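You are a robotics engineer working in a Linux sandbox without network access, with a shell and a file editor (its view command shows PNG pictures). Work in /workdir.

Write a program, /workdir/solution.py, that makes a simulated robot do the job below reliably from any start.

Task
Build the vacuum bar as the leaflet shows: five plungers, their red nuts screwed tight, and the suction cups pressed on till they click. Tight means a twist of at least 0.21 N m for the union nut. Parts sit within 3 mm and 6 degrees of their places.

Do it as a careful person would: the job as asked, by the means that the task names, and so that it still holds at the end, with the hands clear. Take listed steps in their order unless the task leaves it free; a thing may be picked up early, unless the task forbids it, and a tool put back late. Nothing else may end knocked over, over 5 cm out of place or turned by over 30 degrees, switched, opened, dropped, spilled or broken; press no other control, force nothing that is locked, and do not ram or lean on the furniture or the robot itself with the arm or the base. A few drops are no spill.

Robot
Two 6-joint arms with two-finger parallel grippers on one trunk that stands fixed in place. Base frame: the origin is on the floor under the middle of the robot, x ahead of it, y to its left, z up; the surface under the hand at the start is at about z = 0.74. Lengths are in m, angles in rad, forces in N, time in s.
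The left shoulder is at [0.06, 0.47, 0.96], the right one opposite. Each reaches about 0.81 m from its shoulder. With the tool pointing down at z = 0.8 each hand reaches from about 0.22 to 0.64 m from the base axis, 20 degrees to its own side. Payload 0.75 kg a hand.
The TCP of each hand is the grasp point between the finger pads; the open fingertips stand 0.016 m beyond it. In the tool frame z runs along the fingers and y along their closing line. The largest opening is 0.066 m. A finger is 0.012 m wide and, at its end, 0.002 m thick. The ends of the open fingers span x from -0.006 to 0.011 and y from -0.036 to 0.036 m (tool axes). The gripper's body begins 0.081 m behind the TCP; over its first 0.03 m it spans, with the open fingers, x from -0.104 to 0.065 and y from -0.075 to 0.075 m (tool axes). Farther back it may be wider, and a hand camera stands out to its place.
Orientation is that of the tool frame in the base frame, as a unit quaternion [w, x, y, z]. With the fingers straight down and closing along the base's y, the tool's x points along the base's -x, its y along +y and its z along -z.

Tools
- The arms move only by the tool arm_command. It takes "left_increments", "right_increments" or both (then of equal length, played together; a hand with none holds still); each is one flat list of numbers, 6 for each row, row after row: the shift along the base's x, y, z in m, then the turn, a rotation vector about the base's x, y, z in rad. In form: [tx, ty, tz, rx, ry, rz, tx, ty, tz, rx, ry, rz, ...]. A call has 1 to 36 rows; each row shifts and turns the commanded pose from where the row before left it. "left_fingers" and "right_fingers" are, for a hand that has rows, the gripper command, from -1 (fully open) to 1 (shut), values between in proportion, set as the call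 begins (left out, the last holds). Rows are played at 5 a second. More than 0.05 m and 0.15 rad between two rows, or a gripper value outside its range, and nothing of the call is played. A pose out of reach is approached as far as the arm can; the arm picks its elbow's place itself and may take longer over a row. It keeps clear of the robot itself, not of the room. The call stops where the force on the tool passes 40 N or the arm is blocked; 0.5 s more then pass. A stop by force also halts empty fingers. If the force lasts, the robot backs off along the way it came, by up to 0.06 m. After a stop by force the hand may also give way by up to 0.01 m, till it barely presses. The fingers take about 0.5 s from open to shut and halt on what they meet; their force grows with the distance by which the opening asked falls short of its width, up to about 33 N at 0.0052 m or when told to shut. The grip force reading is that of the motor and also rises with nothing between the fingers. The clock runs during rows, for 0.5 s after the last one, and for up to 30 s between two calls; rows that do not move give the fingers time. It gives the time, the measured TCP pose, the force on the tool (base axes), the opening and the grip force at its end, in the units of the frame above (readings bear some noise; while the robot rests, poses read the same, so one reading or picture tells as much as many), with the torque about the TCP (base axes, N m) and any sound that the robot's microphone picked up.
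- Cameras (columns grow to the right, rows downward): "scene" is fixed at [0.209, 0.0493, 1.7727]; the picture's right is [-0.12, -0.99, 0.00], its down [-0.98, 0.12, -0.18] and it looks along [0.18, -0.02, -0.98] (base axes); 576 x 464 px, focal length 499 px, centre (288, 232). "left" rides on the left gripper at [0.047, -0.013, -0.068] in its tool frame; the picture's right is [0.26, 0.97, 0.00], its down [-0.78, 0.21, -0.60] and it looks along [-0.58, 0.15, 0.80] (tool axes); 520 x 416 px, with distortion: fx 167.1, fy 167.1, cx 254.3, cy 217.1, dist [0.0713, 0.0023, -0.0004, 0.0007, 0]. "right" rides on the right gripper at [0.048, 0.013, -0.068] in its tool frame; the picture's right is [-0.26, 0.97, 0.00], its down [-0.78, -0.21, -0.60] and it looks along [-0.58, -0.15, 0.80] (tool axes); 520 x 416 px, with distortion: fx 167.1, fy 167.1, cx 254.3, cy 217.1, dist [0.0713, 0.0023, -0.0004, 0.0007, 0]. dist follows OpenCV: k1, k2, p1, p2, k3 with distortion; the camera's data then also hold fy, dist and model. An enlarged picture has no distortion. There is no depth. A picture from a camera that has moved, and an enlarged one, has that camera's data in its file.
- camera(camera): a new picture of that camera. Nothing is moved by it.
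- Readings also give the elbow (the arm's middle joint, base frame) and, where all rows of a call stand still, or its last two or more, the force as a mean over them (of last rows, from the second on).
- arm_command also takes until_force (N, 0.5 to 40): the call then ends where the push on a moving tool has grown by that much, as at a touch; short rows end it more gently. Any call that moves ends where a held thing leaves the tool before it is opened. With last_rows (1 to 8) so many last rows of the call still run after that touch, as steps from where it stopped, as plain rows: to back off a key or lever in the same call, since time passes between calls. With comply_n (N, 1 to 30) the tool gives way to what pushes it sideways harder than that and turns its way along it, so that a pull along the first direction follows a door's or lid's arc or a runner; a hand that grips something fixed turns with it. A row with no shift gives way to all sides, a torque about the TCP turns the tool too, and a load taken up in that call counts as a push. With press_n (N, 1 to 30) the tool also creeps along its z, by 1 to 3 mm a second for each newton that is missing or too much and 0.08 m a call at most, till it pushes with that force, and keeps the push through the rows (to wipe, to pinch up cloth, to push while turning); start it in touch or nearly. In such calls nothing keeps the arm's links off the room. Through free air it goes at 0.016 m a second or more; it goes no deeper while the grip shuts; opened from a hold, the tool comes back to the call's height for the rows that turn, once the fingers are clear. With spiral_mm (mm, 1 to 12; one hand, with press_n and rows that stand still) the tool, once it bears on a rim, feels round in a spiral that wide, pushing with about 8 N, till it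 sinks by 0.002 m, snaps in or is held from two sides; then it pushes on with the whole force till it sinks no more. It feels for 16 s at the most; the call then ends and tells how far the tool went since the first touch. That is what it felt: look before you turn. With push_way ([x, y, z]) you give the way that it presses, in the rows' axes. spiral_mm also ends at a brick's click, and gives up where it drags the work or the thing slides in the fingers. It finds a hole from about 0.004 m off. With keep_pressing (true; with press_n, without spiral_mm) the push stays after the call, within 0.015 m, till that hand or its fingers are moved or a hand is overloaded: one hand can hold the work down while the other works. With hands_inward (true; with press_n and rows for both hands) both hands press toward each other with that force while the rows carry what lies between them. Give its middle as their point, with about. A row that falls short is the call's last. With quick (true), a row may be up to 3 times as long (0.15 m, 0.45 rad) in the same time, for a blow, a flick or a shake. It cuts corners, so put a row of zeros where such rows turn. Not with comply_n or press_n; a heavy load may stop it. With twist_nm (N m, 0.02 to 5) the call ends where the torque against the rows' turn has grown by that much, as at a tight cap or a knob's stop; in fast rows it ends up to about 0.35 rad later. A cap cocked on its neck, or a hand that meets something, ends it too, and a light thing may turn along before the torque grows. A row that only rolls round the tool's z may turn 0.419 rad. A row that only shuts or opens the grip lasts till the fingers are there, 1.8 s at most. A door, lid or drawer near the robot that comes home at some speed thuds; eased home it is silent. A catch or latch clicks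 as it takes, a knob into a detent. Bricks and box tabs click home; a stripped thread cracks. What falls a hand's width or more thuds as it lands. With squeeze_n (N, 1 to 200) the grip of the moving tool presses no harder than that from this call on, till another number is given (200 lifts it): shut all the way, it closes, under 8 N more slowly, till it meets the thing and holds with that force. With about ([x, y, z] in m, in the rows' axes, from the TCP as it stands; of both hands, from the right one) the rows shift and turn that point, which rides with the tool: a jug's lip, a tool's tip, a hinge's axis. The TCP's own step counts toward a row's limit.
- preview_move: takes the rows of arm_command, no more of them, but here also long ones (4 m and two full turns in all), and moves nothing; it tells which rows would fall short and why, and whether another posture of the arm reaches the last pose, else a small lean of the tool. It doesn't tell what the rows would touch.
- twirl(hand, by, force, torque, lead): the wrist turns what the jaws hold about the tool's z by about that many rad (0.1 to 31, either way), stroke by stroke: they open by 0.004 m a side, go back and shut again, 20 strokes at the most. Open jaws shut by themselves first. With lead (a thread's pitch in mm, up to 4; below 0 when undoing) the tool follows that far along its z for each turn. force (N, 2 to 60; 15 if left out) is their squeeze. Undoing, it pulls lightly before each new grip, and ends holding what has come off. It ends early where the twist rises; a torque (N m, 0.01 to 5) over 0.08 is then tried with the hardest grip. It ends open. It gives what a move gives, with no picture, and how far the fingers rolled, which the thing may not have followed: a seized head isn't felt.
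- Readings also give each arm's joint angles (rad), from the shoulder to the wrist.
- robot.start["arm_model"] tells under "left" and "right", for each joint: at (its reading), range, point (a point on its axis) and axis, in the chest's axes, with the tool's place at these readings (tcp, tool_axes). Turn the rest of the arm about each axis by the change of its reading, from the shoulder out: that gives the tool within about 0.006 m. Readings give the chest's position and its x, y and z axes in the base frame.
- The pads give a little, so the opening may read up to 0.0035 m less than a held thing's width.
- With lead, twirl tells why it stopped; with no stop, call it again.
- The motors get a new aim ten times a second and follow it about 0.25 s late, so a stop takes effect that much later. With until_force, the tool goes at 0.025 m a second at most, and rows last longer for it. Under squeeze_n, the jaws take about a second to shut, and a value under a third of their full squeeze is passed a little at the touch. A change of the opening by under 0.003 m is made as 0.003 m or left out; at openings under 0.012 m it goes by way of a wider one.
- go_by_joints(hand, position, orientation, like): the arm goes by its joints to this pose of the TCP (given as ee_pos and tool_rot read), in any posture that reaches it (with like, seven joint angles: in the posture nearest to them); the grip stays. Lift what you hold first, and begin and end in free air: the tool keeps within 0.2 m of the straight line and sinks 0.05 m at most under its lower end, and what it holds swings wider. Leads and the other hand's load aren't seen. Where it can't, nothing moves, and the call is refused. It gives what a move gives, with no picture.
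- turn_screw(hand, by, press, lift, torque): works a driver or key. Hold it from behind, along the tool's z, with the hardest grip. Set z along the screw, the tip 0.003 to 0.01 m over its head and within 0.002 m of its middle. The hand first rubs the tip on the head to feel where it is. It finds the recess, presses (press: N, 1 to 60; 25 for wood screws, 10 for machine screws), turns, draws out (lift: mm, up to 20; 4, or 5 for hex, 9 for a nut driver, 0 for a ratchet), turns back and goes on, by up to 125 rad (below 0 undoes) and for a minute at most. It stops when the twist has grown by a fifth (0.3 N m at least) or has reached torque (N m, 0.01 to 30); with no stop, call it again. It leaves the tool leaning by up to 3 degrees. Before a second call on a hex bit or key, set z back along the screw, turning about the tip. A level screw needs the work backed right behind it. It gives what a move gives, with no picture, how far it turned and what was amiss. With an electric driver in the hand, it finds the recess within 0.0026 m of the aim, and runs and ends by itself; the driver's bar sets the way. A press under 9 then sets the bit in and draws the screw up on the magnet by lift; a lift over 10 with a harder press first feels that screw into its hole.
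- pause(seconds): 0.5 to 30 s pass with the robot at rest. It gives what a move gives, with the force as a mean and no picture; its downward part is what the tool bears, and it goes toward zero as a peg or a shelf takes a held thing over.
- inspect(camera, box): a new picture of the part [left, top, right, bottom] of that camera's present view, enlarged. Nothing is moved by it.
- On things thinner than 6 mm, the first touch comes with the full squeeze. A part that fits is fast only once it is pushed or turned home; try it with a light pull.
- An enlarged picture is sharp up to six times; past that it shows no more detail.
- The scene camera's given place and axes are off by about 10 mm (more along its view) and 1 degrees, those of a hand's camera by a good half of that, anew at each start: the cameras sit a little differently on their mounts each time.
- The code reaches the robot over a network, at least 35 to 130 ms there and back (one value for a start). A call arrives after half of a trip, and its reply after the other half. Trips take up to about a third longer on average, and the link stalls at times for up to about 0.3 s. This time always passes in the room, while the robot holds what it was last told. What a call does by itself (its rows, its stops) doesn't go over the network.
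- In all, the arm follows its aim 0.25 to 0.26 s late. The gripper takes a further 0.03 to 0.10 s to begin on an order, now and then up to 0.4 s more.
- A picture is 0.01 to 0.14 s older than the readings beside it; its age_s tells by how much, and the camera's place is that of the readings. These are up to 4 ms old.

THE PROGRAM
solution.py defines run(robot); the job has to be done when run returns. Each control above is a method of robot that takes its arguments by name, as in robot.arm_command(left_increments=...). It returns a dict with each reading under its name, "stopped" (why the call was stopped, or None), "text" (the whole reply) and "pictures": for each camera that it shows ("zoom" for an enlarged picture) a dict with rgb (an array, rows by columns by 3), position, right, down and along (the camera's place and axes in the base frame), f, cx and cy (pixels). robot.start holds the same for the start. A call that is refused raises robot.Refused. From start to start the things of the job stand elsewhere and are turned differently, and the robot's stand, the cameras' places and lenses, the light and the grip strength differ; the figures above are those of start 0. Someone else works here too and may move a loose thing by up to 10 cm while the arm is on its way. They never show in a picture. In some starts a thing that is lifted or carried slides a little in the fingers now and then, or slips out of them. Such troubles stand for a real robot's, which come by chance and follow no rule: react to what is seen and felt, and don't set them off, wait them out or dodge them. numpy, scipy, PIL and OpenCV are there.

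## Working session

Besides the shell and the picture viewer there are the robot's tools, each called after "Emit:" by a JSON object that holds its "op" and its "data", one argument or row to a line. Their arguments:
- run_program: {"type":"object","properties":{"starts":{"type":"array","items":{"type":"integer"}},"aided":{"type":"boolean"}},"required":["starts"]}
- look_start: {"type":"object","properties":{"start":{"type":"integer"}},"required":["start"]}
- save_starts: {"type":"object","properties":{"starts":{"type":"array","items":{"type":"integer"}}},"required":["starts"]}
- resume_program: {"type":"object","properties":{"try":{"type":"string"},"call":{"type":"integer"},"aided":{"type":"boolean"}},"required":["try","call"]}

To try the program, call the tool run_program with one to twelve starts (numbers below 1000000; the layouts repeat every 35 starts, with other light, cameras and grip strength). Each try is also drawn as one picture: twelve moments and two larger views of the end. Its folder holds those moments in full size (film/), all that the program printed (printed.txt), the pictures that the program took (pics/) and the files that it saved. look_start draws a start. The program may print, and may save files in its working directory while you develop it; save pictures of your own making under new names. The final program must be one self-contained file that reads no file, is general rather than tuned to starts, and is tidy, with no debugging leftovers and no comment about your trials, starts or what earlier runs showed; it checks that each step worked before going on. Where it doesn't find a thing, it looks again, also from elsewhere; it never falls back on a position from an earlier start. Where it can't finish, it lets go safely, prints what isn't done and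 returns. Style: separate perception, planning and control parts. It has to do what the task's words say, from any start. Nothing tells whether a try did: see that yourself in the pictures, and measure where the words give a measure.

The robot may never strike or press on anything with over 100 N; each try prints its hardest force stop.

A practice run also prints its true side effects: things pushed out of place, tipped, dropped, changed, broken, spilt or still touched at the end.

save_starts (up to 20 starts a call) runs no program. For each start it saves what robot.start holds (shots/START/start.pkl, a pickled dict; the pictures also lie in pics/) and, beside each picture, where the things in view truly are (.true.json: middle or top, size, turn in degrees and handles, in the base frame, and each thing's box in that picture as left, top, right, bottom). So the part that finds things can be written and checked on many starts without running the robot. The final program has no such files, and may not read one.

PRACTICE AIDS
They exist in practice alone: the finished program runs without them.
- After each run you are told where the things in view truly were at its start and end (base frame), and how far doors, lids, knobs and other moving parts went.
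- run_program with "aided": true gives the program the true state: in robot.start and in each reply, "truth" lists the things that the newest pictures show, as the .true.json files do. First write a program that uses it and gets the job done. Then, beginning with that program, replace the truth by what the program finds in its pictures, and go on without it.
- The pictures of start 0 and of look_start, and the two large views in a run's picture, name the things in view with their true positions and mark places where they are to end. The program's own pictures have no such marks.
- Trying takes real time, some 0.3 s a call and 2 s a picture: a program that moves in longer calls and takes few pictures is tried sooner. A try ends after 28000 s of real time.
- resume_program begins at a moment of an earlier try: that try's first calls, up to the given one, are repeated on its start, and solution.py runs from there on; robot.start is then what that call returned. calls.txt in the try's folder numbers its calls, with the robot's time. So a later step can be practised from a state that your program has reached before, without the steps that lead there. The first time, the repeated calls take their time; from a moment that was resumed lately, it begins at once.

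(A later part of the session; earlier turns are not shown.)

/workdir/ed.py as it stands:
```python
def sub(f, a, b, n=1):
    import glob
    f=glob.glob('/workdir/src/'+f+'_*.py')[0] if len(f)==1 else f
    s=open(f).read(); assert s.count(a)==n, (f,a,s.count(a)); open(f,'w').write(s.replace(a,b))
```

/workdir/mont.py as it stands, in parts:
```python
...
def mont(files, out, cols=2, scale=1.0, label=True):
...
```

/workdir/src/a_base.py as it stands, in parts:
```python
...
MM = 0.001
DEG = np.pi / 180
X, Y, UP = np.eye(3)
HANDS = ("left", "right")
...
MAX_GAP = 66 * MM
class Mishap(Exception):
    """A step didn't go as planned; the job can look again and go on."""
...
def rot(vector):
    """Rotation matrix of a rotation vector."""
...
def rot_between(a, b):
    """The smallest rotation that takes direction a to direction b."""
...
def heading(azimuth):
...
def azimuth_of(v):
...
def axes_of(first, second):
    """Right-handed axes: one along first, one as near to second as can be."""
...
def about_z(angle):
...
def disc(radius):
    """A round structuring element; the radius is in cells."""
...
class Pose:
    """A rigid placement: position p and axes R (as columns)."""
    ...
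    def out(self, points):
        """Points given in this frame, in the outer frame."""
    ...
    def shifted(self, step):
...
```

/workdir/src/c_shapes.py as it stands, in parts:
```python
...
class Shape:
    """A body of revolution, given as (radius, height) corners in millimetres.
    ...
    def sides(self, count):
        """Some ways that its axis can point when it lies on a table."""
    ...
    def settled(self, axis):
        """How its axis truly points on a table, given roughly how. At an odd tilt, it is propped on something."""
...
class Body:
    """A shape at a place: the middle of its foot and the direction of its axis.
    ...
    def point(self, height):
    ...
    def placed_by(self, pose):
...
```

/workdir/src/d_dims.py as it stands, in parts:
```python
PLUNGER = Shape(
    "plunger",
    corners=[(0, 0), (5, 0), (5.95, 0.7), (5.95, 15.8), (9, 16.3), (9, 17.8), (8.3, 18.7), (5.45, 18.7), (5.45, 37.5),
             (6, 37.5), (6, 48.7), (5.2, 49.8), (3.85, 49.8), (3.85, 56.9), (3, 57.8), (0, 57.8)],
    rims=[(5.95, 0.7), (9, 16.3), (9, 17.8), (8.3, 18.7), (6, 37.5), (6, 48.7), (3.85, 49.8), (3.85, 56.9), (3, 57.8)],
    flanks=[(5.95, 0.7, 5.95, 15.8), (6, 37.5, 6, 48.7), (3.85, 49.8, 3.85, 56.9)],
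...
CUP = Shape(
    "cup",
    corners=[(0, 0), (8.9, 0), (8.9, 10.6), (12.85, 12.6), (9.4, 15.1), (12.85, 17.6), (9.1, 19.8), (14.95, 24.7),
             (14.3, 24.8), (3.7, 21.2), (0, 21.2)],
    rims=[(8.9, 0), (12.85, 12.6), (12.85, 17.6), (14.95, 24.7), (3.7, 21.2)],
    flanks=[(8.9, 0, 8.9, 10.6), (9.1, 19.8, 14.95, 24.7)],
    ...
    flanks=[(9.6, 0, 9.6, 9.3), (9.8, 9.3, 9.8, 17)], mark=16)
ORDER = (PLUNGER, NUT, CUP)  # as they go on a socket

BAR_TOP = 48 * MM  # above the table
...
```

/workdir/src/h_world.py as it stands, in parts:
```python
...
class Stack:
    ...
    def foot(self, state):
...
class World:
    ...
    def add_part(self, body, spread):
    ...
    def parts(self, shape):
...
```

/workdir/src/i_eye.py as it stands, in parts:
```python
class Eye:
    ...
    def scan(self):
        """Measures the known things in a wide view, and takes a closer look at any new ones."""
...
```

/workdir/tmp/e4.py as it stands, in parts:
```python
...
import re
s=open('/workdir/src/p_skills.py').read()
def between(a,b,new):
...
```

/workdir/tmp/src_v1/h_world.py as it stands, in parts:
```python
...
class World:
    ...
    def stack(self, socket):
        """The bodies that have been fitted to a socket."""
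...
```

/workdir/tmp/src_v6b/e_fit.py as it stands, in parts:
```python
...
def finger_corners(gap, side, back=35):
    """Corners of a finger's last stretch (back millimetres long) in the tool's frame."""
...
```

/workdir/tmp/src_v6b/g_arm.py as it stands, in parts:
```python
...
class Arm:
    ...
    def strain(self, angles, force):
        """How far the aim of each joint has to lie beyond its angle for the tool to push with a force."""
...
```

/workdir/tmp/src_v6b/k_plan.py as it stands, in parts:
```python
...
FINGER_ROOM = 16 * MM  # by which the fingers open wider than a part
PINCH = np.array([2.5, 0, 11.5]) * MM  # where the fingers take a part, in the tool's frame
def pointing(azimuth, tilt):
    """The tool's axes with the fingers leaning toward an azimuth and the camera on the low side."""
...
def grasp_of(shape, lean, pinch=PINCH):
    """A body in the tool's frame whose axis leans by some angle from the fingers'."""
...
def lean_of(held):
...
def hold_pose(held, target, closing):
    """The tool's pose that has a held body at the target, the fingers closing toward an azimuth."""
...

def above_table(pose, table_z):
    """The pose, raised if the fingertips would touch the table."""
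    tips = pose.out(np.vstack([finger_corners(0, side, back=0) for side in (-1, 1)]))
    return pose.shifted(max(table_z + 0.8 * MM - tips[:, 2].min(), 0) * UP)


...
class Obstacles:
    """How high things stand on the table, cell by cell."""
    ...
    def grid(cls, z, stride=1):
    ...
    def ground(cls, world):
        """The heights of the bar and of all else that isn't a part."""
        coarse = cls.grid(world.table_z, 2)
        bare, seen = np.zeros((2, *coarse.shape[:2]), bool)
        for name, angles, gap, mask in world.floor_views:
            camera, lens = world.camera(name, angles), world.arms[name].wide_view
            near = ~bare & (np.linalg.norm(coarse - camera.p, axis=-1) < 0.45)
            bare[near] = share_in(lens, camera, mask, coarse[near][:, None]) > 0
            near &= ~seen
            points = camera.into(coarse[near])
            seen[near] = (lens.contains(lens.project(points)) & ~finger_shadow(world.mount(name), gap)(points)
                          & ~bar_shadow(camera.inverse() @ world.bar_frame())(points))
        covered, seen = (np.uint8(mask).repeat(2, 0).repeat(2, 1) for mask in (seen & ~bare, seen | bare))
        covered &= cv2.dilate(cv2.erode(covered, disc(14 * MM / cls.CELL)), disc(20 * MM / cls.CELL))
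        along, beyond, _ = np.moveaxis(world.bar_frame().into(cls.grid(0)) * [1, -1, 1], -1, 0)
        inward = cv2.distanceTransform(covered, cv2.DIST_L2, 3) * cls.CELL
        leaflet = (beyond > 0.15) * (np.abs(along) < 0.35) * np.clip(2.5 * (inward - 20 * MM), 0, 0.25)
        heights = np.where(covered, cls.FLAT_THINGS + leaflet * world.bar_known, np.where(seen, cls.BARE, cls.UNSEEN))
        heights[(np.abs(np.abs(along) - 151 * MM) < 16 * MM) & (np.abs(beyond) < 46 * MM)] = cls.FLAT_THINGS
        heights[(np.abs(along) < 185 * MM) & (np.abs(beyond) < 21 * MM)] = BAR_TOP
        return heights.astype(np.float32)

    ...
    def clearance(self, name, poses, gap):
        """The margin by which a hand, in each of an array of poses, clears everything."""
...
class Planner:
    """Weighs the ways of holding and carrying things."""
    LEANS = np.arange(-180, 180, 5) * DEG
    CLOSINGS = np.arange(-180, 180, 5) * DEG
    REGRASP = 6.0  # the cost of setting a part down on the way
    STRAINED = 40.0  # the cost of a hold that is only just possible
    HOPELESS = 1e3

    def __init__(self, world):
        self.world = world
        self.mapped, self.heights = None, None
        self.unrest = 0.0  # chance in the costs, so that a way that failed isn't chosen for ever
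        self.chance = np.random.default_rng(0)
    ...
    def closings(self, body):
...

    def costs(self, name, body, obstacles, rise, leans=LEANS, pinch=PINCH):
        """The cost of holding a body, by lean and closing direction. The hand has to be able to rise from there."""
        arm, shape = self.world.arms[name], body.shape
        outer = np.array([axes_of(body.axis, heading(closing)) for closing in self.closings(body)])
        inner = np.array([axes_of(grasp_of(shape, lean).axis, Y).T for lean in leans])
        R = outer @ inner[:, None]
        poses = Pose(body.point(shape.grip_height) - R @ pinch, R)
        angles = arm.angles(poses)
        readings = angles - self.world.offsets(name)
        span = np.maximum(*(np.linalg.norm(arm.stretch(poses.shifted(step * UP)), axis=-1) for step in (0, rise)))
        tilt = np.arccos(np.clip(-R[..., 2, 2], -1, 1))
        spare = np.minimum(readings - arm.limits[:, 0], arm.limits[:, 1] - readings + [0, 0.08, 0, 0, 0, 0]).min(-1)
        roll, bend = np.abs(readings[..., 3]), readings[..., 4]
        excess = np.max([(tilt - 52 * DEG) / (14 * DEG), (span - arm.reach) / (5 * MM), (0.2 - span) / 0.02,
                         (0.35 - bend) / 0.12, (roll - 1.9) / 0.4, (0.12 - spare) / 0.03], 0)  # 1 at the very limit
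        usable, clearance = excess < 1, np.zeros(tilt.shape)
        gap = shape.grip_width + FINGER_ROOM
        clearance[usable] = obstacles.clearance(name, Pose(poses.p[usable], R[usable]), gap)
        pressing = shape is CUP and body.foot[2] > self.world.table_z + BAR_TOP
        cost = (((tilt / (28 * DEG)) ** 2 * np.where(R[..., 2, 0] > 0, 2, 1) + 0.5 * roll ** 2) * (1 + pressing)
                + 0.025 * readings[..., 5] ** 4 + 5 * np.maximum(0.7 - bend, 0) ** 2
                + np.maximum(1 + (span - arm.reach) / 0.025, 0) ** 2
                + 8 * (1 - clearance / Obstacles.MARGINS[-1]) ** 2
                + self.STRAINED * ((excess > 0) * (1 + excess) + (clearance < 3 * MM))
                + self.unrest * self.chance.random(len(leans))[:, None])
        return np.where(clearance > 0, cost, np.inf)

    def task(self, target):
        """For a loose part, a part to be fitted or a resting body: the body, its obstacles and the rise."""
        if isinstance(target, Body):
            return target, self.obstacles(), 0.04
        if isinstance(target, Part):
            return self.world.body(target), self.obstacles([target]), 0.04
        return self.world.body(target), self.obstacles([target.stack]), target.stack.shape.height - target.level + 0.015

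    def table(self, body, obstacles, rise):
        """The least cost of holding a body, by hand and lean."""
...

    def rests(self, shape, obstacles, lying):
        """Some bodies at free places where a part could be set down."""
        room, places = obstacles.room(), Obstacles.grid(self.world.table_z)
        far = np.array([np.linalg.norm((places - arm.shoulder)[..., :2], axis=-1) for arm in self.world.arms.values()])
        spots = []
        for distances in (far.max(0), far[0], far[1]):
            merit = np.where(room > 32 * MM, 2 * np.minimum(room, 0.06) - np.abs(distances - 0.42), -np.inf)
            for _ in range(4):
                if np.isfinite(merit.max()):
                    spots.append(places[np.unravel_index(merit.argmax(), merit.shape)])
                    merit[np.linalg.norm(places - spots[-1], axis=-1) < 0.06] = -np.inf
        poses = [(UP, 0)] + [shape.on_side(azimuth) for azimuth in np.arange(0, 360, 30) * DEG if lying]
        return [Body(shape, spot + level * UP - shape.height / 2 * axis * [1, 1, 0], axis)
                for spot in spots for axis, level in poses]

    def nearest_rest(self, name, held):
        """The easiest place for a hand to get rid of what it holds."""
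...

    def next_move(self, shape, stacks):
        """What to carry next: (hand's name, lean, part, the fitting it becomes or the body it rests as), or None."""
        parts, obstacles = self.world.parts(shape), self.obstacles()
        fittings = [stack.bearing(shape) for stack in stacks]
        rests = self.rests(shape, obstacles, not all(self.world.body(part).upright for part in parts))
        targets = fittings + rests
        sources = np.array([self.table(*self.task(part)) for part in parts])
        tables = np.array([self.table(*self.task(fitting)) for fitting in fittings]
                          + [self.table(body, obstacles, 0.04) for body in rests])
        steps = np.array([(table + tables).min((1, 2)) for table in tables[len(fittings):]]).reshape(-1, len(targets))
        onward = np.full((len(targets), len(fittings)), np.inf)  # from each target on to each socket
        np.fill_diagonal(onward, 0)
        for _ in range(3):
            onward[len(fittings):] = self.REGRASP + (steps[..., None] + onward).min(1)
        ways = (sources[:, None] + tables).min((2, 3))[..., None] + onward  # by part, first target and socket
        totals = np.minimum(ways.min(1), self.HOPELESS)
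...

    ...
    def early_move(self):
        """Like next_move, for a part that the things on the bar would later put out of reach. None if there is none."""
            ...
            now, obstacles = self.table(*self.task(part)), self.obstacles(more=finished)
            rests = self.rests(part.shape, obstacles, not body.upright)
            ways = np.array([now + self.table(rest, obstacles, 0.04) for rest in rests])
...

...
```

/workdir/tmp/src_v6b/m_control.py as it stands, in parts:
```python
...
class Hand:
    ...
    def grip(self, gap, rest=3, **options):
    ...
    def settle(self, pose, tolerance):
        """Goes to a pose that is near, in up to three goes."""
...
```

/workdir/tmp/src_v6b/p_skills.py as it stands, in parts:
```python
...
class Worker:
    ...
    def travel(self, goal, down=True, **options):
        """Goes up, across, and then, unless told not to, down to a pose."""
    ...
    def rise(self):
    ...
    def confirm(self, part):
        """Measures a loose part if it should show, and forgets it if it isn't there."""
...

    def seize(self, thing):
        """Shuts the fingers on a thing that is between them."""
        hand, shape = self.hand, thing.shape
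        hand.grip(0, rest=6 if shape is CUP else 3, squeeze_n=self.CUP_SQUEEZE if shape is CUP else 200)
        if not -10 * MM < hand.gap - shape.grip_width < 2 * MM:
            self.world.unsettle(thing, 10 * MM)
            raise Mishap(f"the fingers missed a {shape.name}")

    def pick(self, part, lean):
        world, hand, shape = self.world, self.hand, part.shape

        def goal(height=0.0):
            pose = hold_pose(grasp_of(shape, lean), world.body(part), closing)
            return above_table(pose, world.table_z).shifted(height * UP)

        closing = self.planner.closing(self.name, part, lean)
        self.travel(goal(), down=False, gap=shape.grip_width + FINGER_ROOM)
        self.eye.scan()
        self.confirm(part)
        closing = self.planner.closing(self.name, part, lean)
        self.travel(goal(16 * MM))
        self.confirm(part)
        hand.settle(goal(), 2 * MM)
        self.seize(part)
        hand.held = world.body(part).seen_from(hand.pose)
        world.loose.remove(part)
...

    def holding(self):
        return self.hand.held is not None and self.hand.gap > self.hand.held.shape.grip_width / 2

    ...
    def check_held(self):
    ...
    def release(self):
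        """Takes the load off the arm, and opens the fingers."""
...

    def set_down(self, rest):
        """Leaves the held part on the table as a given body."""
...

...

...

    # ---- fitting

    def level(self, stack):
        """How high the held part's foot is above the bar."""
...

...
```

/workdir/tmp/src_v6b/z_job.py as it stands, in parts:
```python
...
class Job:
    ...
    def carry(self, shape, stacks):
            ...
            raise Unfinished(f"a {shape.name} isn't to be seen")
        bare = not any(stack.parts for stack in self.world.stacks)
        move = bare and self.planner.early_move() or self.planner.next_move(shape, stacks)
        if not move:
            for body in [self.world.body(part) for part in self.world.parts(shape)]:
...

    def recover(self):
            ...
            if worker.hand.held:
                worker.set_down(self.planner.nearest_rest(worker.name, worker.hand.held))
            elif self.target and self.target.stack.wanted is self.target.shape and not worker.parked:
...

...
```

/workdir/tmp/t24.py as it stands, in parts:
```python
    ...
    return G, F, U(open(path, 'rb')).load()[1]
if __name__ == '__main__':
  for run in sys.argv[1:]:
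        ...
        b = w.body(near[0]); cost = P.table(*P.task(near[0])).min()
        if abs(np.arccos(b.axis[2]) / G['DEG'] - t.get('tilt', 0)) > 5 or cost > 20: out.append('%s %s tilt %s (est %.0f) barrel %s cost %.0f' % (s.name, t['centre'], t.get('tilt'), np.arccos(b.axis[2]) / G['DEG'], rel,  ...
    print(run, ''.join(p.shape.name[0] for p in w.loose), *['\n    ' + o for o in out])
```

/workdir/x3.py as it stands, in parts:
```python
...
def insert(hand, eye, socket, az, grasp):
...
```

```bash
cd /workdir && cat > tmp/e34.py <<'EOF'
from ed import sub
sub('d', '''ORDER = (''', '''SNAG = Shape("snag", corners=[(0, 0), (3, 0), (3, 20), (0, 20)], rims=[(3, 20)], flanks=[], mark=0)  # felt, not seen
ORDER = (''')
sub('k', '''def above_table(pose, table_z):
    """The pose, raised if the fingertips would touch the table."""
    tips = pose.out(np.vstack([finger_corners(0, side, back=0) for side in (-1, 1)]))
    return pose.shifted(max(table_z + 0.8 * MM - tips[:, 2].min(), 0) * UP)
''', '''def above_table(pose, table_z, gap=0.0):
    """The pose or array of poses, raised where the fingertips would touch the table."""
    tips = np.vstack([finger_corners(gap, side, back=0) for side in (-1, 1)])
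    lowest = pose.p[..., 2] + (pose.R[..., 2, :] @ tips.T).min(-1)
    return pose.shifted(np.maximum(table_z + 0.8 * MM - lowest, 0)[..., None] * UP)


class Hold:
    """A way of taking a loose part: the tool's axes if the part points along x, and the part's height and width there."""

    def __init__(self, axes, height, width, room):
        self.axes, self.height, self.width, self.gap = axes, height, width, min(width + room, MAX_GAP)

    def pose(self, body):
        R = about_z(azimuth_of(body.axis)) @ self.axes
        return Pose(body.point(self.height) - R @ PINCH, R)
''')
sub('k', '''        covered &= cv2.dilate(cv2.erode(covered, disc(14 * MM / cls.CELL)), disc(20 * MM / cls.CELL))
''', '''        covered &= cv2.dilate(cv2.erode(covered, disc(18 * MM / cls.CELL)), disc(26 * MM / cls.CELL))
''')
sub('k', '''        covered, seen = (''', '''        seen &= np.cumsum(bare, 0) > 0  # nothing stands short of the table's near edge
        covered, seen = (''')
sub('k', '''    REGRASP = 6.0''', '''    ATTITUDES = np.array([about_z(turn * DEG) @ rot(slant * DEG * X) @ pointing(0, tilt * DEG)
                          for turn in range(0, 360, 10) for slant in range(-20, 21, 10) for tilt in range(-60, 61, 10)])
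    REGRASP = 6.0''')
sub('k', '''    def costs(self, name, body, obstacles, rise, leans=LEANS, pinch=PINCH):
        """The cost of holding a body, by lean and closing direction. The hand has to be able to rise from there."""
        arm, shape = self.world.arms[name], body.shape
        outer = np.array([axes_of(body.axis, heading(closing)) for closing in self.closings(body)])
        inner = np.array([axes_of(grasp_of(shape, lean).axis, Y).T for lean in leans])
        R = outer @ inner[:, None]
        poses = Pose(body.point(shape.grip_height) - R @ pinch, R)
        angles = arm.angles(poses)
''', '''    def strain(self, name, poses, gap, obstacles, rise, pressing=False):
        """The cost of each of an array of poses. The hand has to be able to rise from there."""
        arm, R = self.world.arms[name], poses.R
        angles = arm.angles(poses)
''')
sub('k', '''        gap = shape.grip_width + FINGER_ROOM
        clearance[usable] = obstacles.clearance(name, Pose(poses.p[usable], R[usable]), gap)
        pressing = shape is CUP and body.foot[2] > self.world.table_z + BAR_TOP
''', '''        clearance[usable] = obstacles.clearance(name, Pose(poses.p[usable], R[usable]), gap)
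''')
sub('k', '''                + self.STRAINED * ((excess > 0) * (1 + excess) + (clearance < 3 * MM))
                + self.unrest * self.chance.random(len(leans))[:, None])
        return np.where(clearance > 0, cost, np.inf)
''', '''                + self.STRAINED * ((excess > 0) * (1 + excess) + (clearance < 3 * MM)))
        return np.where(clearance > 0, cost, np.inf)

    def costs(self, name, body, obstacles, rise, leans=LEANS, pinch=PINCH):
        """The cost of holding a body by its waist, by lean and closing direction."""
        shape = body.shape
        outer = np.array([axes_of(body.axis, heading(closing)) for closing in self.closings(body)])
        inner = np.array([axes_of(grasp_of(shape, lean).axis, Y).T for lean in leans])
        R = outer @ inner[:, None]
        poses = Pose(body.point(shape.grip_height) - R @ pinch, R)
        pressing = shape is CUP and body.foot[2] > self.world.table_z + BAR_TOP
        return (self.strain(name, poses, shape.grip_width + FINGER_ROOM, obstacles, rise, pressing)
                + self.unrest * self.chance.random(len(leans))[:, None])
''')
sub('k', '''self.obstacles([target]), 0.04''', '''self.obstacles([target], target.snags), 0.04''')
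s = open('src/k_plan.py').read()
a, b = s.index('    def rests(self'), s.index('    def next_move(self')
s = s[:a] + '''    def hold(self, name, part, lean):
        """How a hand takes a loose part: by its waist at a lean, or, if that is None, in any way."""
        body, shape = self.world.body(part), part.shape
        if lean is None:
            cost, hold = self.odd_hold(name, part)
            if np.isinf(cost):
                raise Mishap(f"the {name} hand has no room for the {shape.name}")
            return hold
        R = hold_pose(grasp_of(shape, lean), body, self.closing(name, part, lean)).R
        return Hold(about_z(-azimuth_of(body.axis)) @ R, shape.grip_height, shape.grip_width, FINGER_ROOM)

    def odd_hold(self, name, part):
        """The easiest hold that will lift a part, be it slanting, askew, off its waist or by its ends: (cost, hold)."""
        (body, obstacles, rise), shape = self.task(part), part.shape
        skew = np.arcsin(np.abs(self.ATTITUDES[..., 1] @ about_z(-azimuth_of(body.axis)) @ body.axis) * 0.9999) / DEG
        ways = [(shape.height / 2, shape.height, 1.5 + (90 - skew) / 8)]  # height, width, how awkward it is
        for height in [shape.grip_height] + [28 * MM, 8 * MM] * (shape is PLUNGER):
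            ways += [(height, shape.grip_width, skew / (4 if body.lying else 8))]
            ways += [(height, shape.grip_width + 7 * MM, skew / 12)] * int(body.lying)
        best = np.inf, None
        for height, width, awkward in ways:
            holds = Hold(self.ATTITUDES, height, width, 10 * MM)
            poses = above_table(holds.pose(body), self.world.table_z, holds.gap)
            shallow = (poses.p - holds.pose(body).p)[:, 2] / (1.2 * MM)
            for index in [np.flatnonzero((awkward < 3) & (shallow < 3))][:np.any(awkward < 3)]:
                costs = self.strain(name, Pose(poses.p[index], poses.R[index]), holds.gap, obstacles, rise)
                costs += (awkward ** 2 + shallow ** 2)[index] + self.unrest * self.chance.random(len(index))
                if costs.min(initial=np.inf) < best[0]:
                    best = costs.min(), Hold(self.ATTITUDES[index[costs.argmin()]], height, width, 10 * MM)
        return best

    def spots(self, obstacles):
        """Some free places on the table: for both hands, and for each."""
        room, places = obstacles.room(), Obstacles.grid(self.world.table_z)
        far = np.array([np.linalg.norm((places - arm.shoulder)[..., :2], axis=-1) for arm in self.world.arms.values()])
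        spots = []
        for distances in (far.max(0), far[0], far[1]):
            merit = np.where(room > 30 * MM, 2 * np.minimum(room, 0.06) - np.abs(distances - 0.42), -np.inf)
            for _ in range(4):
                if np.isfinite(merit.max()):
                    spots.append(places[np.unravel_index(merit.argmax(), merit.shape)])
                    merit[np.linalg.norm(places - spots[-1], axis=-1) < 0.06] = -np.inf
        return np.reshape(spots, (-1, 3))

    def rests(self, shape, obstacles, upright):
        """Some bodies, upright or in any pose, as which a part could be set down."""
        axes, half = [UP] if upright else shape.ends + shape.sides(12), shape.height / 2
        return [Body(shape, spot + shape.level(axis, half) * UP - half * axis, axis)
                for spot in self.spots(obstacles) for axis in axes]

    def put_away(self, name, held, pose, gap):
        """The easiest pose for leaving what a hand holds on the table, if it can be just as that lies in it now."""
        obstacles, shape, axis = self.obstacles(), held.shape, pose.R @ held.axis
        attitudes = np.array([rot_between(axis, shape.settled(axis)) @ pose.R, pointing(0, 0)])
        R, half = about_z(self.CLOSINGS)[:, None] @ attitudes, shape.height / 2
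        places = (self.spots(obstacles)[:, None, None] + shape.level(R @ held.axis, half)[..., None] * UP
                  - R @ held.point(half))
        poses = Pose(places, np.broadcast_to(R, places.shape + (3,)))
        costs = np.minimum(self.strain(name, poses, gap, obstacles, 0.04), self.HOPELESS) + [0, 2 * self.STRAINED]
        best = np.unravel_index(costs.argmin(), costs.shape)
        return Pose(poses.p[best], poses.R[best])

    def rescue(self, shape):
        """Like next_move, for a fallen part that is hard to take by its waist: any hold will do, and any free place."""
        for part in self.world.parts(shape):
            usual = self.table(*self.task(part)).min()
            if np.isinf(usual) or usual > self.STRAINED and not self.world.body(part).upright:
                costs = [self.odd_hold(name, part)[0] for name in HANDS]
                if min(costs) < usual - self.REGRASP:
                    return HANDS[np.argmin(costs)], None, part, None
        return None

''' + s[b:]
open('src/k_plan.py', 'w').write(s)
sub('k', '''            for index in [np.flatnonzero((awkward < 3) & (shallow < 3))][:np.any(awkward < 3)]:
                costs = self.strain(name, Pose(poses.p[index], poses.R[index]), holds.gap, obstacles, rise)
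                costs += (awkward ** 2 + shallow ** 2)[index] + self.unrest * self.chance.random(len(index))
                if costs.min(initial=np.inf) < best[0]:
                    best = costs.min(), Hold(self.ATTITUDES[index[costs.argmin()]], height, width, 10 * MM)
''', '''            sound = np.flatnonzero((awkward < 3) & (shallow < 3))
            costs = self.strain(name, Pose(poses.p[sound], poses.R[sound]), holds.gap, obstacles, rise)
            costs += (awkward ** 2 + shallow ** 2)[sound] + self.unrest * self.chance.random(len(sound))
            if costs.min(initial=np.inf) < best[0]:
                best = costs.min(), Hold(self.ATTITUDES[sound[costs.argmin()]], height, width, 10 * MM)
''')
sub('k', '''self.rests(shape, obstacles, not all(self.world.body(part).upright for part in parts))''', '''self.rests(shape, obstacles, all(self.world.body(part).upright for part in parts))''')
sub('k', '''self.rests(part.shape, obstacles, not body.upright)''', '''self.rests(part.shape, obstacles, body.upright)''')
# ---- skills
sub('p', '''    def seize(self, thing):
        """Shuts the fingers on a thing that is between them."""
        hand, shape = self.hand, thing.shape
        hand.grip(0, rest=6 if shape is CUP else 3, squeeze_n=self.CUP_SQUEEZE if shape is CUP else 200)
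        if not -10 * MM < hand.gap - shape.grip_width < 2 * MM:
''', '''    def seize(self, thing, width=None):
        """Shuts the fingers on a thing that is between them."""
        hand, shape = self.hand, thing.shape
        hand.grip(0, rest=6 if shape is CUP else 3, squeeze_n=self.CUP_SQUEEZE if shape is CUP else 200)
        if not -10 * MM < hand.gap - (width or shape.grip_width) < 2 * MM:
''')
sub('p', '''        world, hand, shape = self.world, self.hand, part.shape

        def goal(height=0.0):
            pose = hold_pose(grasp_of(shape, lean), world.body(part), closing)
            return above_table(pose, world.table_z).shifted(height * UP)

        closing = self.planner.closing(self.name, part, lean)
        self.travel(goal(), down=False, gap=shape.grip_width + FINGER_ROOM)
        self.eye.scan()
        self.confirm(part)
        closing = self.planner.closing(self.name, part, lean)
        self.travel(goal(16 * MM))
        self.confirm(part)
        hand.settle(goal(), 2 * MM)
        self.seize(part)
''', '''        """Lifts a loose part: by its waist at a lean, or, if that is None, in any way."""
        world, hand = self.world, self.hand

        def goal(height=0.0):
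            return above_table(hold.pose(world.body(part)), world.table_z, hold.gap).shifted(height * UP)

        hold = self.planner.hold(self.name, part, lean)
        self.travel(goal(), down=False, gap=hold.gap)
        self.eye.scan()
        self.confirm(part)
        hold = self.planner.hold(self.name, part, lean)
        self.travel(goal(18 * MM), gap=hold.gap)
        self.confirm(part)
        for height in (8 * MM, 0):
            self.feel_down(goal(height), part)
        hand.settle(goal(), 2 * MM)
        self.seize(part, hold.width)
''')
sub('p', '''    def pick(self, part, lean):
''', '''    def feel_down(self, pose, part):
        """Takes a short step down toward a part. If the fingers are held up, it notes where."""
        hand = self.hand
        hand.move(pose, 0.01)
        if hand.pose.p[2] > pose.p[2] + 6 * MM:
            hand.moved_freely = False
            tips = hand.pose.out([finger_corners(hand.gap, side, back=0).mean(0) for side in (-1, 1)])
            part.snags += [Body(SNAG, tip - SNAG.height * UP) for tip in tips]
            raise Mishap("something is in the fingers' way")

    def pick(self, part, lean):
''')
sub('p', '''self.hand.gap > self.hand.held.shape.grip_width / 2''', '''self.hand.gap > 5 * MM''')
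s = open('src/p_skills.py').read()
a, b = s.index('    def set_down(self'), s.index('    # ---- fitting')
s = s[:a] + '''    def set_down(self, rest=None):
        """Leaves the held part on the table: as a given body, or else in the easiest way."""
        world, hand = self.world, self.hand

        def goal(height):
            pose = hold_pose(hand.held, rest, closing) if rest else easiest
            return above_table(pose, world.table_z, hand.gap).shifted(height * UP)

        if rest:
            closing = self.planner.closing(self.name, rest, lean_of(hand.held))
        else:
            easiest = self.planner.put_away(self.name, hand.held, hand.pose, hand.gap + FINGER_ROOM)
        self.travel(goal(15 * MM))
        self.check_held()
        hand.move(goal(-1.5 * MM), 4 * MM, push=0)
        left = hand.held.placed_by(hand.pose)
        self.release()
        part = world.add_part(left, 3 * MM)
        self.rise()
        self.confirm(part)

''' + s[b:]
open('src/p_skills.py', 'w').write(s)
sub('z', '''        bare = not any(stack.parts for stack in self.world.stacks)
        move = bare and self.planner.early_move() or self.planner.next_move(shape, stacks)
''', '''        planner, bare = self.planner, not any(stack.parts for stack in self.world.stacks)
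        move = planner.rescue(shape) or bare and planner.early_move() or planner.next_move(shape, stacks)
''')
sub('z', '''worker.set_down(self.planner.nearest_rest(worker.name, worker.hand.held))''', '''worker.set_down()''')
EOF
./py tmp/e34.py; cat lint.py | head -20; sed -i 's/    return G, F, U(open(path, .rb.)).load()\[1\]/    job = U(open(path, "rb")).load()[1]; import snap; snap.convert(G, job.world); job.planner.mapped = None; return G, F, job/' tmp/t24.py
python3 - <<'EOF'
s=open('/workdir/tmp/t24.py').read()
s=s.replace("""(est %.0f) barrel %s cost %.0f' % (s.name, t['centre'], t.get('tilt'), np.arccos(b.axis[2]) / G['DEG'], rel, cost))""","""(est %.0f) barrel %s cost %.0f' % (s.name, t['centre'], t.get('tilt'), np.arccos(b.axis[2]) / G['DEG'], rel, cost) + odd(G, P, near[0]))""")
s=s.replace("if __name__","""def odd(G, P, part):
    t = time.time(); c, h, n = min([(*P.odd_hold(n, part), n) for n in G['HANDS']], key=lambda r: r[0]); b = P.world.body(part)
    if h is None: return ' ODD NONE az %.0f' % np.degrees(G['azimuth_of'](b.axis))
    R = h.pose(b).R
    return ' ODD %s %.0f h%.0f w%.0f skew %.0f slant %.0f tilt %.0f (%.1fs)' % (n[0], c, h.height * 1000, h.width * 1000, np.degrees(np.arcsin(abs(R[:, 1] @ b.axis))), np.degrees(np.arcsin(R[2, 1])), np.degrees(np.arccos(-R[2, 2])), time.time() - t)
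if __name__""")
s=s.replace("job.planner.mapped = None;","job.planner.mapped = None; job.world.floor_views = [(*v[:3], cv2.erode(np.uint8(v[3]), G['disc'](2)) > 0) for v in job.world.floor_views] if run < '022' else job.world.floor_views;")
open('/workdir/tmp/t24.py','w').write(s)
EOF
./py tmp/t24.py $(ls runs | grep ^021_) | grep -v UNKNOWN
```

```text
import ast, builtins, sys, glob, re
src=''.join(open(f).read() for f in sorted(glob.glob('/workdir/src/[a-z]_*.py')))
import symtable
t=symtable.symtable(src,'s','exec'); top={s.get_name() for s in t.get_symbols() if s.is_assigned() or s.is_imported() or s.is_namespace()}
def walk(t):
    for s in t.get_symbols():
        if s.is_global() and s.is_referenced() and s.get_name() not in top and not hasattr(builtins,s.get_name()): print('undefined',s.get_name(),'in',t.get_name())
        if t.get_type()=='function' and s.is_local() and not s.is_referenced() and not s.is_parameter() and s.get_name()[0]!='_' and not any(s.get_name() in c.get_identifiers() for c in t.get_children()): print('unused local',s.get_name(),t.get_name())
    for c in t.get_children(): walk(c)
walk(t)
tree=ast.parse(src)
defs=set(); 
for n in ast.walk(tree):
    if isinstance(n,(ast.FunctionDef,ast.ClassDef)): defs.add(n.name)
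    if isinstance(n,ast.Attribute) and isinstance(n.ctx,ast.Store): defs.add(n.attr)
    if isinstance(n,ast.ClassDef):
        for b in n.body:
            if isinstance(b,ast.Assign):
                for x in ast.walk(b):
                    if isinstance(x,ast.Name) and isinstance(x.ctx,ast.Store): defs.add(x.id)
021_start70 ncncppppnnnccc 
    plunger [0.672, 0.259, 0.748] tilt 96 (est 96) barrel [ 234.6 -234.7] cost 76 ODD l 2 h28 w12 skew 1 slant -10 tilt 22 (0.1s) 
    plunger [0.642, 0.202, 0.748] tilt 96 (est 96) barrel [ 179.  -202.1] cost inf ODD l 2 h28 w12 skew 2 slant 20 tilt 20 (0.1s)
021_start71 cnncppppnnnccc 
021_start72 nnccpppppnnnccc 
    plunger [0.452, -0.015, 0.748] tilt 96 (est 96) barrel [70.1 61.9] cost 47 ODD l 1 h8 w12 skew 0 slant 0 tilt 20 (0.1s) 
    plunger [0.607, 0.157, 0.748] tilt 96 (est 96) barrel [ 224.5 -110.6] cost inf ODD l 2 h8 w19 skew 11 slant 10 tilt 22 (0.1s)
021_start74 nnnccpppppnnccc 
    nut [0.618, 0.028, 0.747] tilt 0 (est 0) barrel [  48.2 -135.3] cost 128 ODD NONE az 0
021_start75 nccnpppppnnnccc 
    plunger [0.656, 0.14, 0.748] tilt 96 (est 96) barrel [  55.6 -158.2] cost inf ODD l 2 h8 w19 skew 1 slant 10 tilt 31 (0.1s) 
    plunger [0.631, -0.016, 0.748] tilt 96 (est 96) barrel [-100.5 -134. ] cost inf ODD r 55 h8 w19 skew 30 slant 0 tilt 40 (0.1s)
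021_start77 nccnpppppnnnccc 
    plunger [0.506, 0.171, 0.748] tilt 96 (est 96) barrel [ 50.8 -88.4] cost inf ODD l 1 h8 w12 skew 0 slant 0 tilt 0 (0.1s)
021_start79 nccnppppnnnccc 
021_start81 nnccppppnnnccc 
    plunger [0.576, 0.253, 0.748] tilt 96 (est 96) barrel [208.5 -98.4] cost inf ODD l 0 h8 w12 skew 0 slant 0 tilt 10 (0.1s) 
    plunger [0.662, 0.203, 0.748] tilt 96 (est 96) barrel [ 163.5 -187.1] cost inf ODD l 1 h8 w12 skew 2 slant 20 tilt 22 (0.1s) 
021_start83 nnccpppppnnnccc 
    plunger [0.371, 0.46, 0.748] tilt 96 (est 96) barrel [345.8 155.6] cost 46 ODD l 1 h28 w12 skew 1 slant -10 tilt 14 (0.1s)
021_start85 nccnppppnnncc 
021_start87 cncnppppnnnccc 
    plunger [0.623, 0.027, 0.748] tilt 96 (est 96) barrel [  98.4 -190.8] cost inf ODD l 4 h8 w19 skew 11 slant 10 tilt 41 (0.0s)
021_start89 nnccpppppnnnccc 
    plunger [0.371, 0.148, 0.748] tilt 96 (est 96) barrel [ -4.9 170.3] cost inf ODD l 1 h8 w19 skew 1 slant 10 tilt 10 (0.1s) 
    plunger [0.324, 0.322, 0.748] tilt 96 (est 96) barrel [162.1 238. ] cost inf ODD l 5 h29 w58 skew 84 slant 0 tilt 0 (0.1s)
```

```bash
cd /workdir && cat > tmp/e35.py <<'EOF'
from ed import sub
sub('k', '''    """A way of taking a loose part: the tool's axes if the part points along x, and the part's height and width there."""

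    def __init__(self, axes, height, width, room):
        self.axes, self.height, self.width, self.gap = axes, height, width, min(width + room, MAX_GAP)
''', '''    """A way of taking a loose part: the tool's axes if the part points along x, where on its axis, and the opening."""

    def __init__(self, axes, height, gap):
        self.axes, self.height, self.gap = axes, height, gap
''')
sub('k', '''shape.grip_height, shape.grip_width, FINGER_ROOM)''', '''shape.grip_height, shape.grip_width + FINGER_ROOM)''')
sub('k', '''        ways = [(shape.height / 2, shape.height, 1.5 + (90 - skew) / 8)]  # height, width, how awkward it is
        for height in [shape.grip_height] + [28 * MM, 8 * MM] * (shape is PLUNGER):
            ways += [(height, shape.grip_width, skew / (4 if body.lying else 8))]
            ways += [(height, shape.grip_width + 7 * MM, skew / 12)] * int(body.lying)
        best = np.inf, None
        for height, width, awkward in ways:
            holds = Hold(self.ATTITUDES, height, width, 10 * MM)
''', '''        heights = [shape.grip_height] + [28 * MM, 8 * MM] * (shape is PLUNGER)
        ways = [(height, shape.grip_width + 11 * MM, skew / 7) for height in heights]  # with the opening and its risk
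        if body.lying:
            ways += [(height, shape.grip_width + 19 * MM, skew / 14) for height in heights[:2]]
            ways += [(shape.height / 2, min(shape.height + 12 * MM, MAX_GAP), 1.5 + (90 - skew) / 8)]
        best = np.inf, None
        for height, gap, risk in ways:
            holds = Hold(self.ATTITUDES, height, gap)
''')
sub('k', '''self.world.table_z, holds.gap)''', '''self.world.table_z, gap)''')
sub('k', '''np.flatnonzero((awkward < 3) & (shallow < 3))''', '''np.flatnonzero((risk < 3) & (shallow < 3))''')
sub('k', '''poses.R[sound]), holds.gap, obstacles, rise)
            costs += (awkward ** 2 + shallow ** 2)[sound]''', '''poses.R[sound]), gap, obstacles, rise)
            costs += (risk ** 2 + shallow ** 2)[sound]''')
sub('k', '''height, width, 10 * MM)''', '''height, gap)''')
sub('p', '''    def seize(self, thing, width=None):
        """Shuts the fingers on a thing that is between them."""
        hand, shape = self.hand, thing.shape
''', '''    def seize(self, thing, by_waist=True):
        """Shuts the fingers on a thing that is between them."""
        hand, shape = self.hand, thing.shape
        least, most = shape.grip_width + np.array([-10, 2]) * MM if by_waist else (5 * MM, hand.gap - 2 * MM)
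''')
sub('p', '''if not -10 * MM < hand.gap - (width or shape.grip_width) < 2 * MM:''', '''if not least < hand.gap < most:''')
sub('p', '''self.seize(part, hold.width)''', '''self.seize(part, by_waist=lean is not None)''')
EOF
./py tmp/e35.py; sed -i 's/h.width \* 1000/h.gap * 1000/' tmp/t24.py; ./py tmp/t24.py $(ls runs | grep ^021_) | grep -v UNKNOWN | grep ODD | cut -c1-30,70-200; ./py lint.py; ./py tmp/t25.py 021_start74 021_start89 021_start85 021_start79 021_start81 021_start83 > /dev/null; cat runs/019_start*/out.txt | awk '/\.pick\(/{p=1} /squeeze_n/{p=0} p&&/ e \[/' | sed 's/.* e \[\([^]]*\)\].*/\1/' | awk '{print $3}' | sort -n | awk '{a[NR]=$1} END{print NR, a[1], a[int(NR*.01)], a[int(NR*.5)], a[int(NR*.95)], a[int(NR*.99)], a[NR-1], a[NR]}'
```

```text
    plunger [0.672, 0.259, 0.74.7] cost 76 ODD l 2 h28 w23 skew 1 slant -10 tilt 22 (0.1s) 
    plunger [0.642, 0.202, 0.72.1] cost inf ODD l 2 h28 w23 skew 2 slant -20 tilt 20 (0.1s)
    plunger [0.452, -0.015, 0.] cost 47 ODD l 1 h8 w23 skew 0 slant 0 tilt 10 (0.1s) 
    plunger [0.607, 0.157, 0.70.6] cost inf ODD l 2 h8 w23 skew 1 slant 10 tilt 14 (0.1s)
    nut [0.618, 0.028, 0.747] ost 128 ODD NONE az 0
    plunger [0.656, 0.14, 0.74.2] cost inf ODD l 2 h8 w23 skew 1 slant 10 tilt 31 (0.1s) 
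    plunger [0.631, -0.016, 0.34. ] cost inf ODD r 60 h8 w23 skew 21 slant 20 tilt 44 (0.0s)
    plunger [0.506, 0.171, 0.74] cost inf ODD l 0 h8 w23 skew 0 slant 0 tilt 10 (0.1s)
    plunger [0.576, 0.253, 0.74] cost inf ODD l 0 h8 w23 skew 0 slant 0 tilt 10 (0.1s) 
    plunger [0.662, 0.203, 0.77.1] cost inf ODD l 1 h8 w23 skew 2 slant 20 tilt 22 (0.1s) 
    plunger [0.371, 0.46, 0.74] cost 46 ODD l 2 h8 w23 skew 0 slant 0 tilt 0 (0.1s)
    plunger [0.623, 0.027, 0.70.8] cost inf ODD l 4 h8 w23 skew 2 slant 20 tilt 36 (0.0s)
    plunger [0.371, 0.148, 0.73] cost inf ODD l 1 h8 w23 skew 1 slant -10 tilt 10 (0.2s) 
    plunger [0.324, 0.322, 0.7 ] cost inf ODD l 5 h29 w66 skew 84 slant 0 tilt 0 (0.1s)
unused local guess locate
unused local spread __init__
unused local grow match
unused local thing match
unused local camera screen_for
unused local sight screen_for
unused local hidden scan
unused local hidden fit_stacks
unused local view fit_stacks
unused local forms sight_held
unused local step sight_held
unused local cells clearance
unused local axes rests
unused local half rests
unused local now early_move
unused local start swivel
unused local good outcome
never used run
attr? start 1729
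attr? Refused 2294
attr? arm_command 1796
attr? suppress 2133
attr? start 2291
attr? suppress 2402
attr? inspect 1076
672 -6.1 -5.0 -0.4 2.7 3.7 5.1 6.3
```

View /workdir/tmp/m.png

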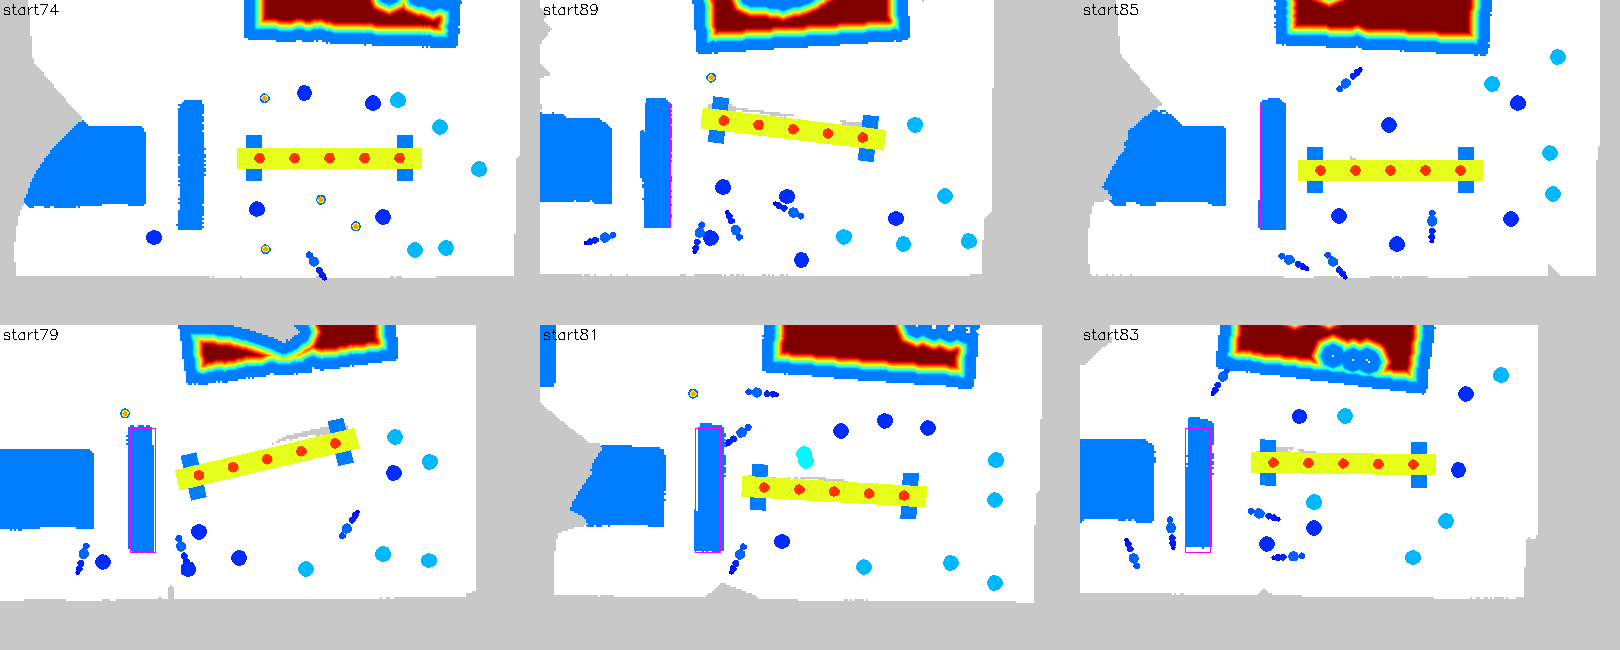

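```bash
cd /workdir && cat > tmp/e36.py <<'EOF'
from ed import sub
sub('p', '''        hand.move(pose, 0.01)
        if hand.pose.p[2] > pose.p[2] + 6 * MM:
            hand.moved_freely = False
            tips = hand.pose.out([finger_corners(hand.gap, side, back=0).mean(0) for side in (-1, 1)])
            part.snags += [Body(SNAG, tip - SNAG.height * UP) for tip in tips]
            raise Mishap("something is in the fingers' way")
''', '''        for push in (None, 3):
            hand.move(pose, 0.01, push=push)
            if hand.pose.p[2] < pose.p[2] + 5 * MM:
                return
            hand.moved_freely = False
        tips = hand.pose.out([finger_corners(hand.gap, side, back=0).mean(0) for side in (-1, 1)])
        part.snags += [Body(SNAG, tip - SNAG.height * UP) for tip in tips]
        raise Mishap("something is in the fingers' way")
''')
EOF
./py tmp/e36.py; python3 - <<'EOF'
import cv2, glob, sys
sys.path.insert(0,'/workdir')
import mont
f=[sorted(glob.glob('/workdir/runs/021_start%d/pics/*scene*.png'%s))[-1] for s in (83,79)]
mont.mont([cv2.imread(x) for x in f],'/workdir/tmp/m.png',2,1.3)
EOF
```

```text
(no output)
```

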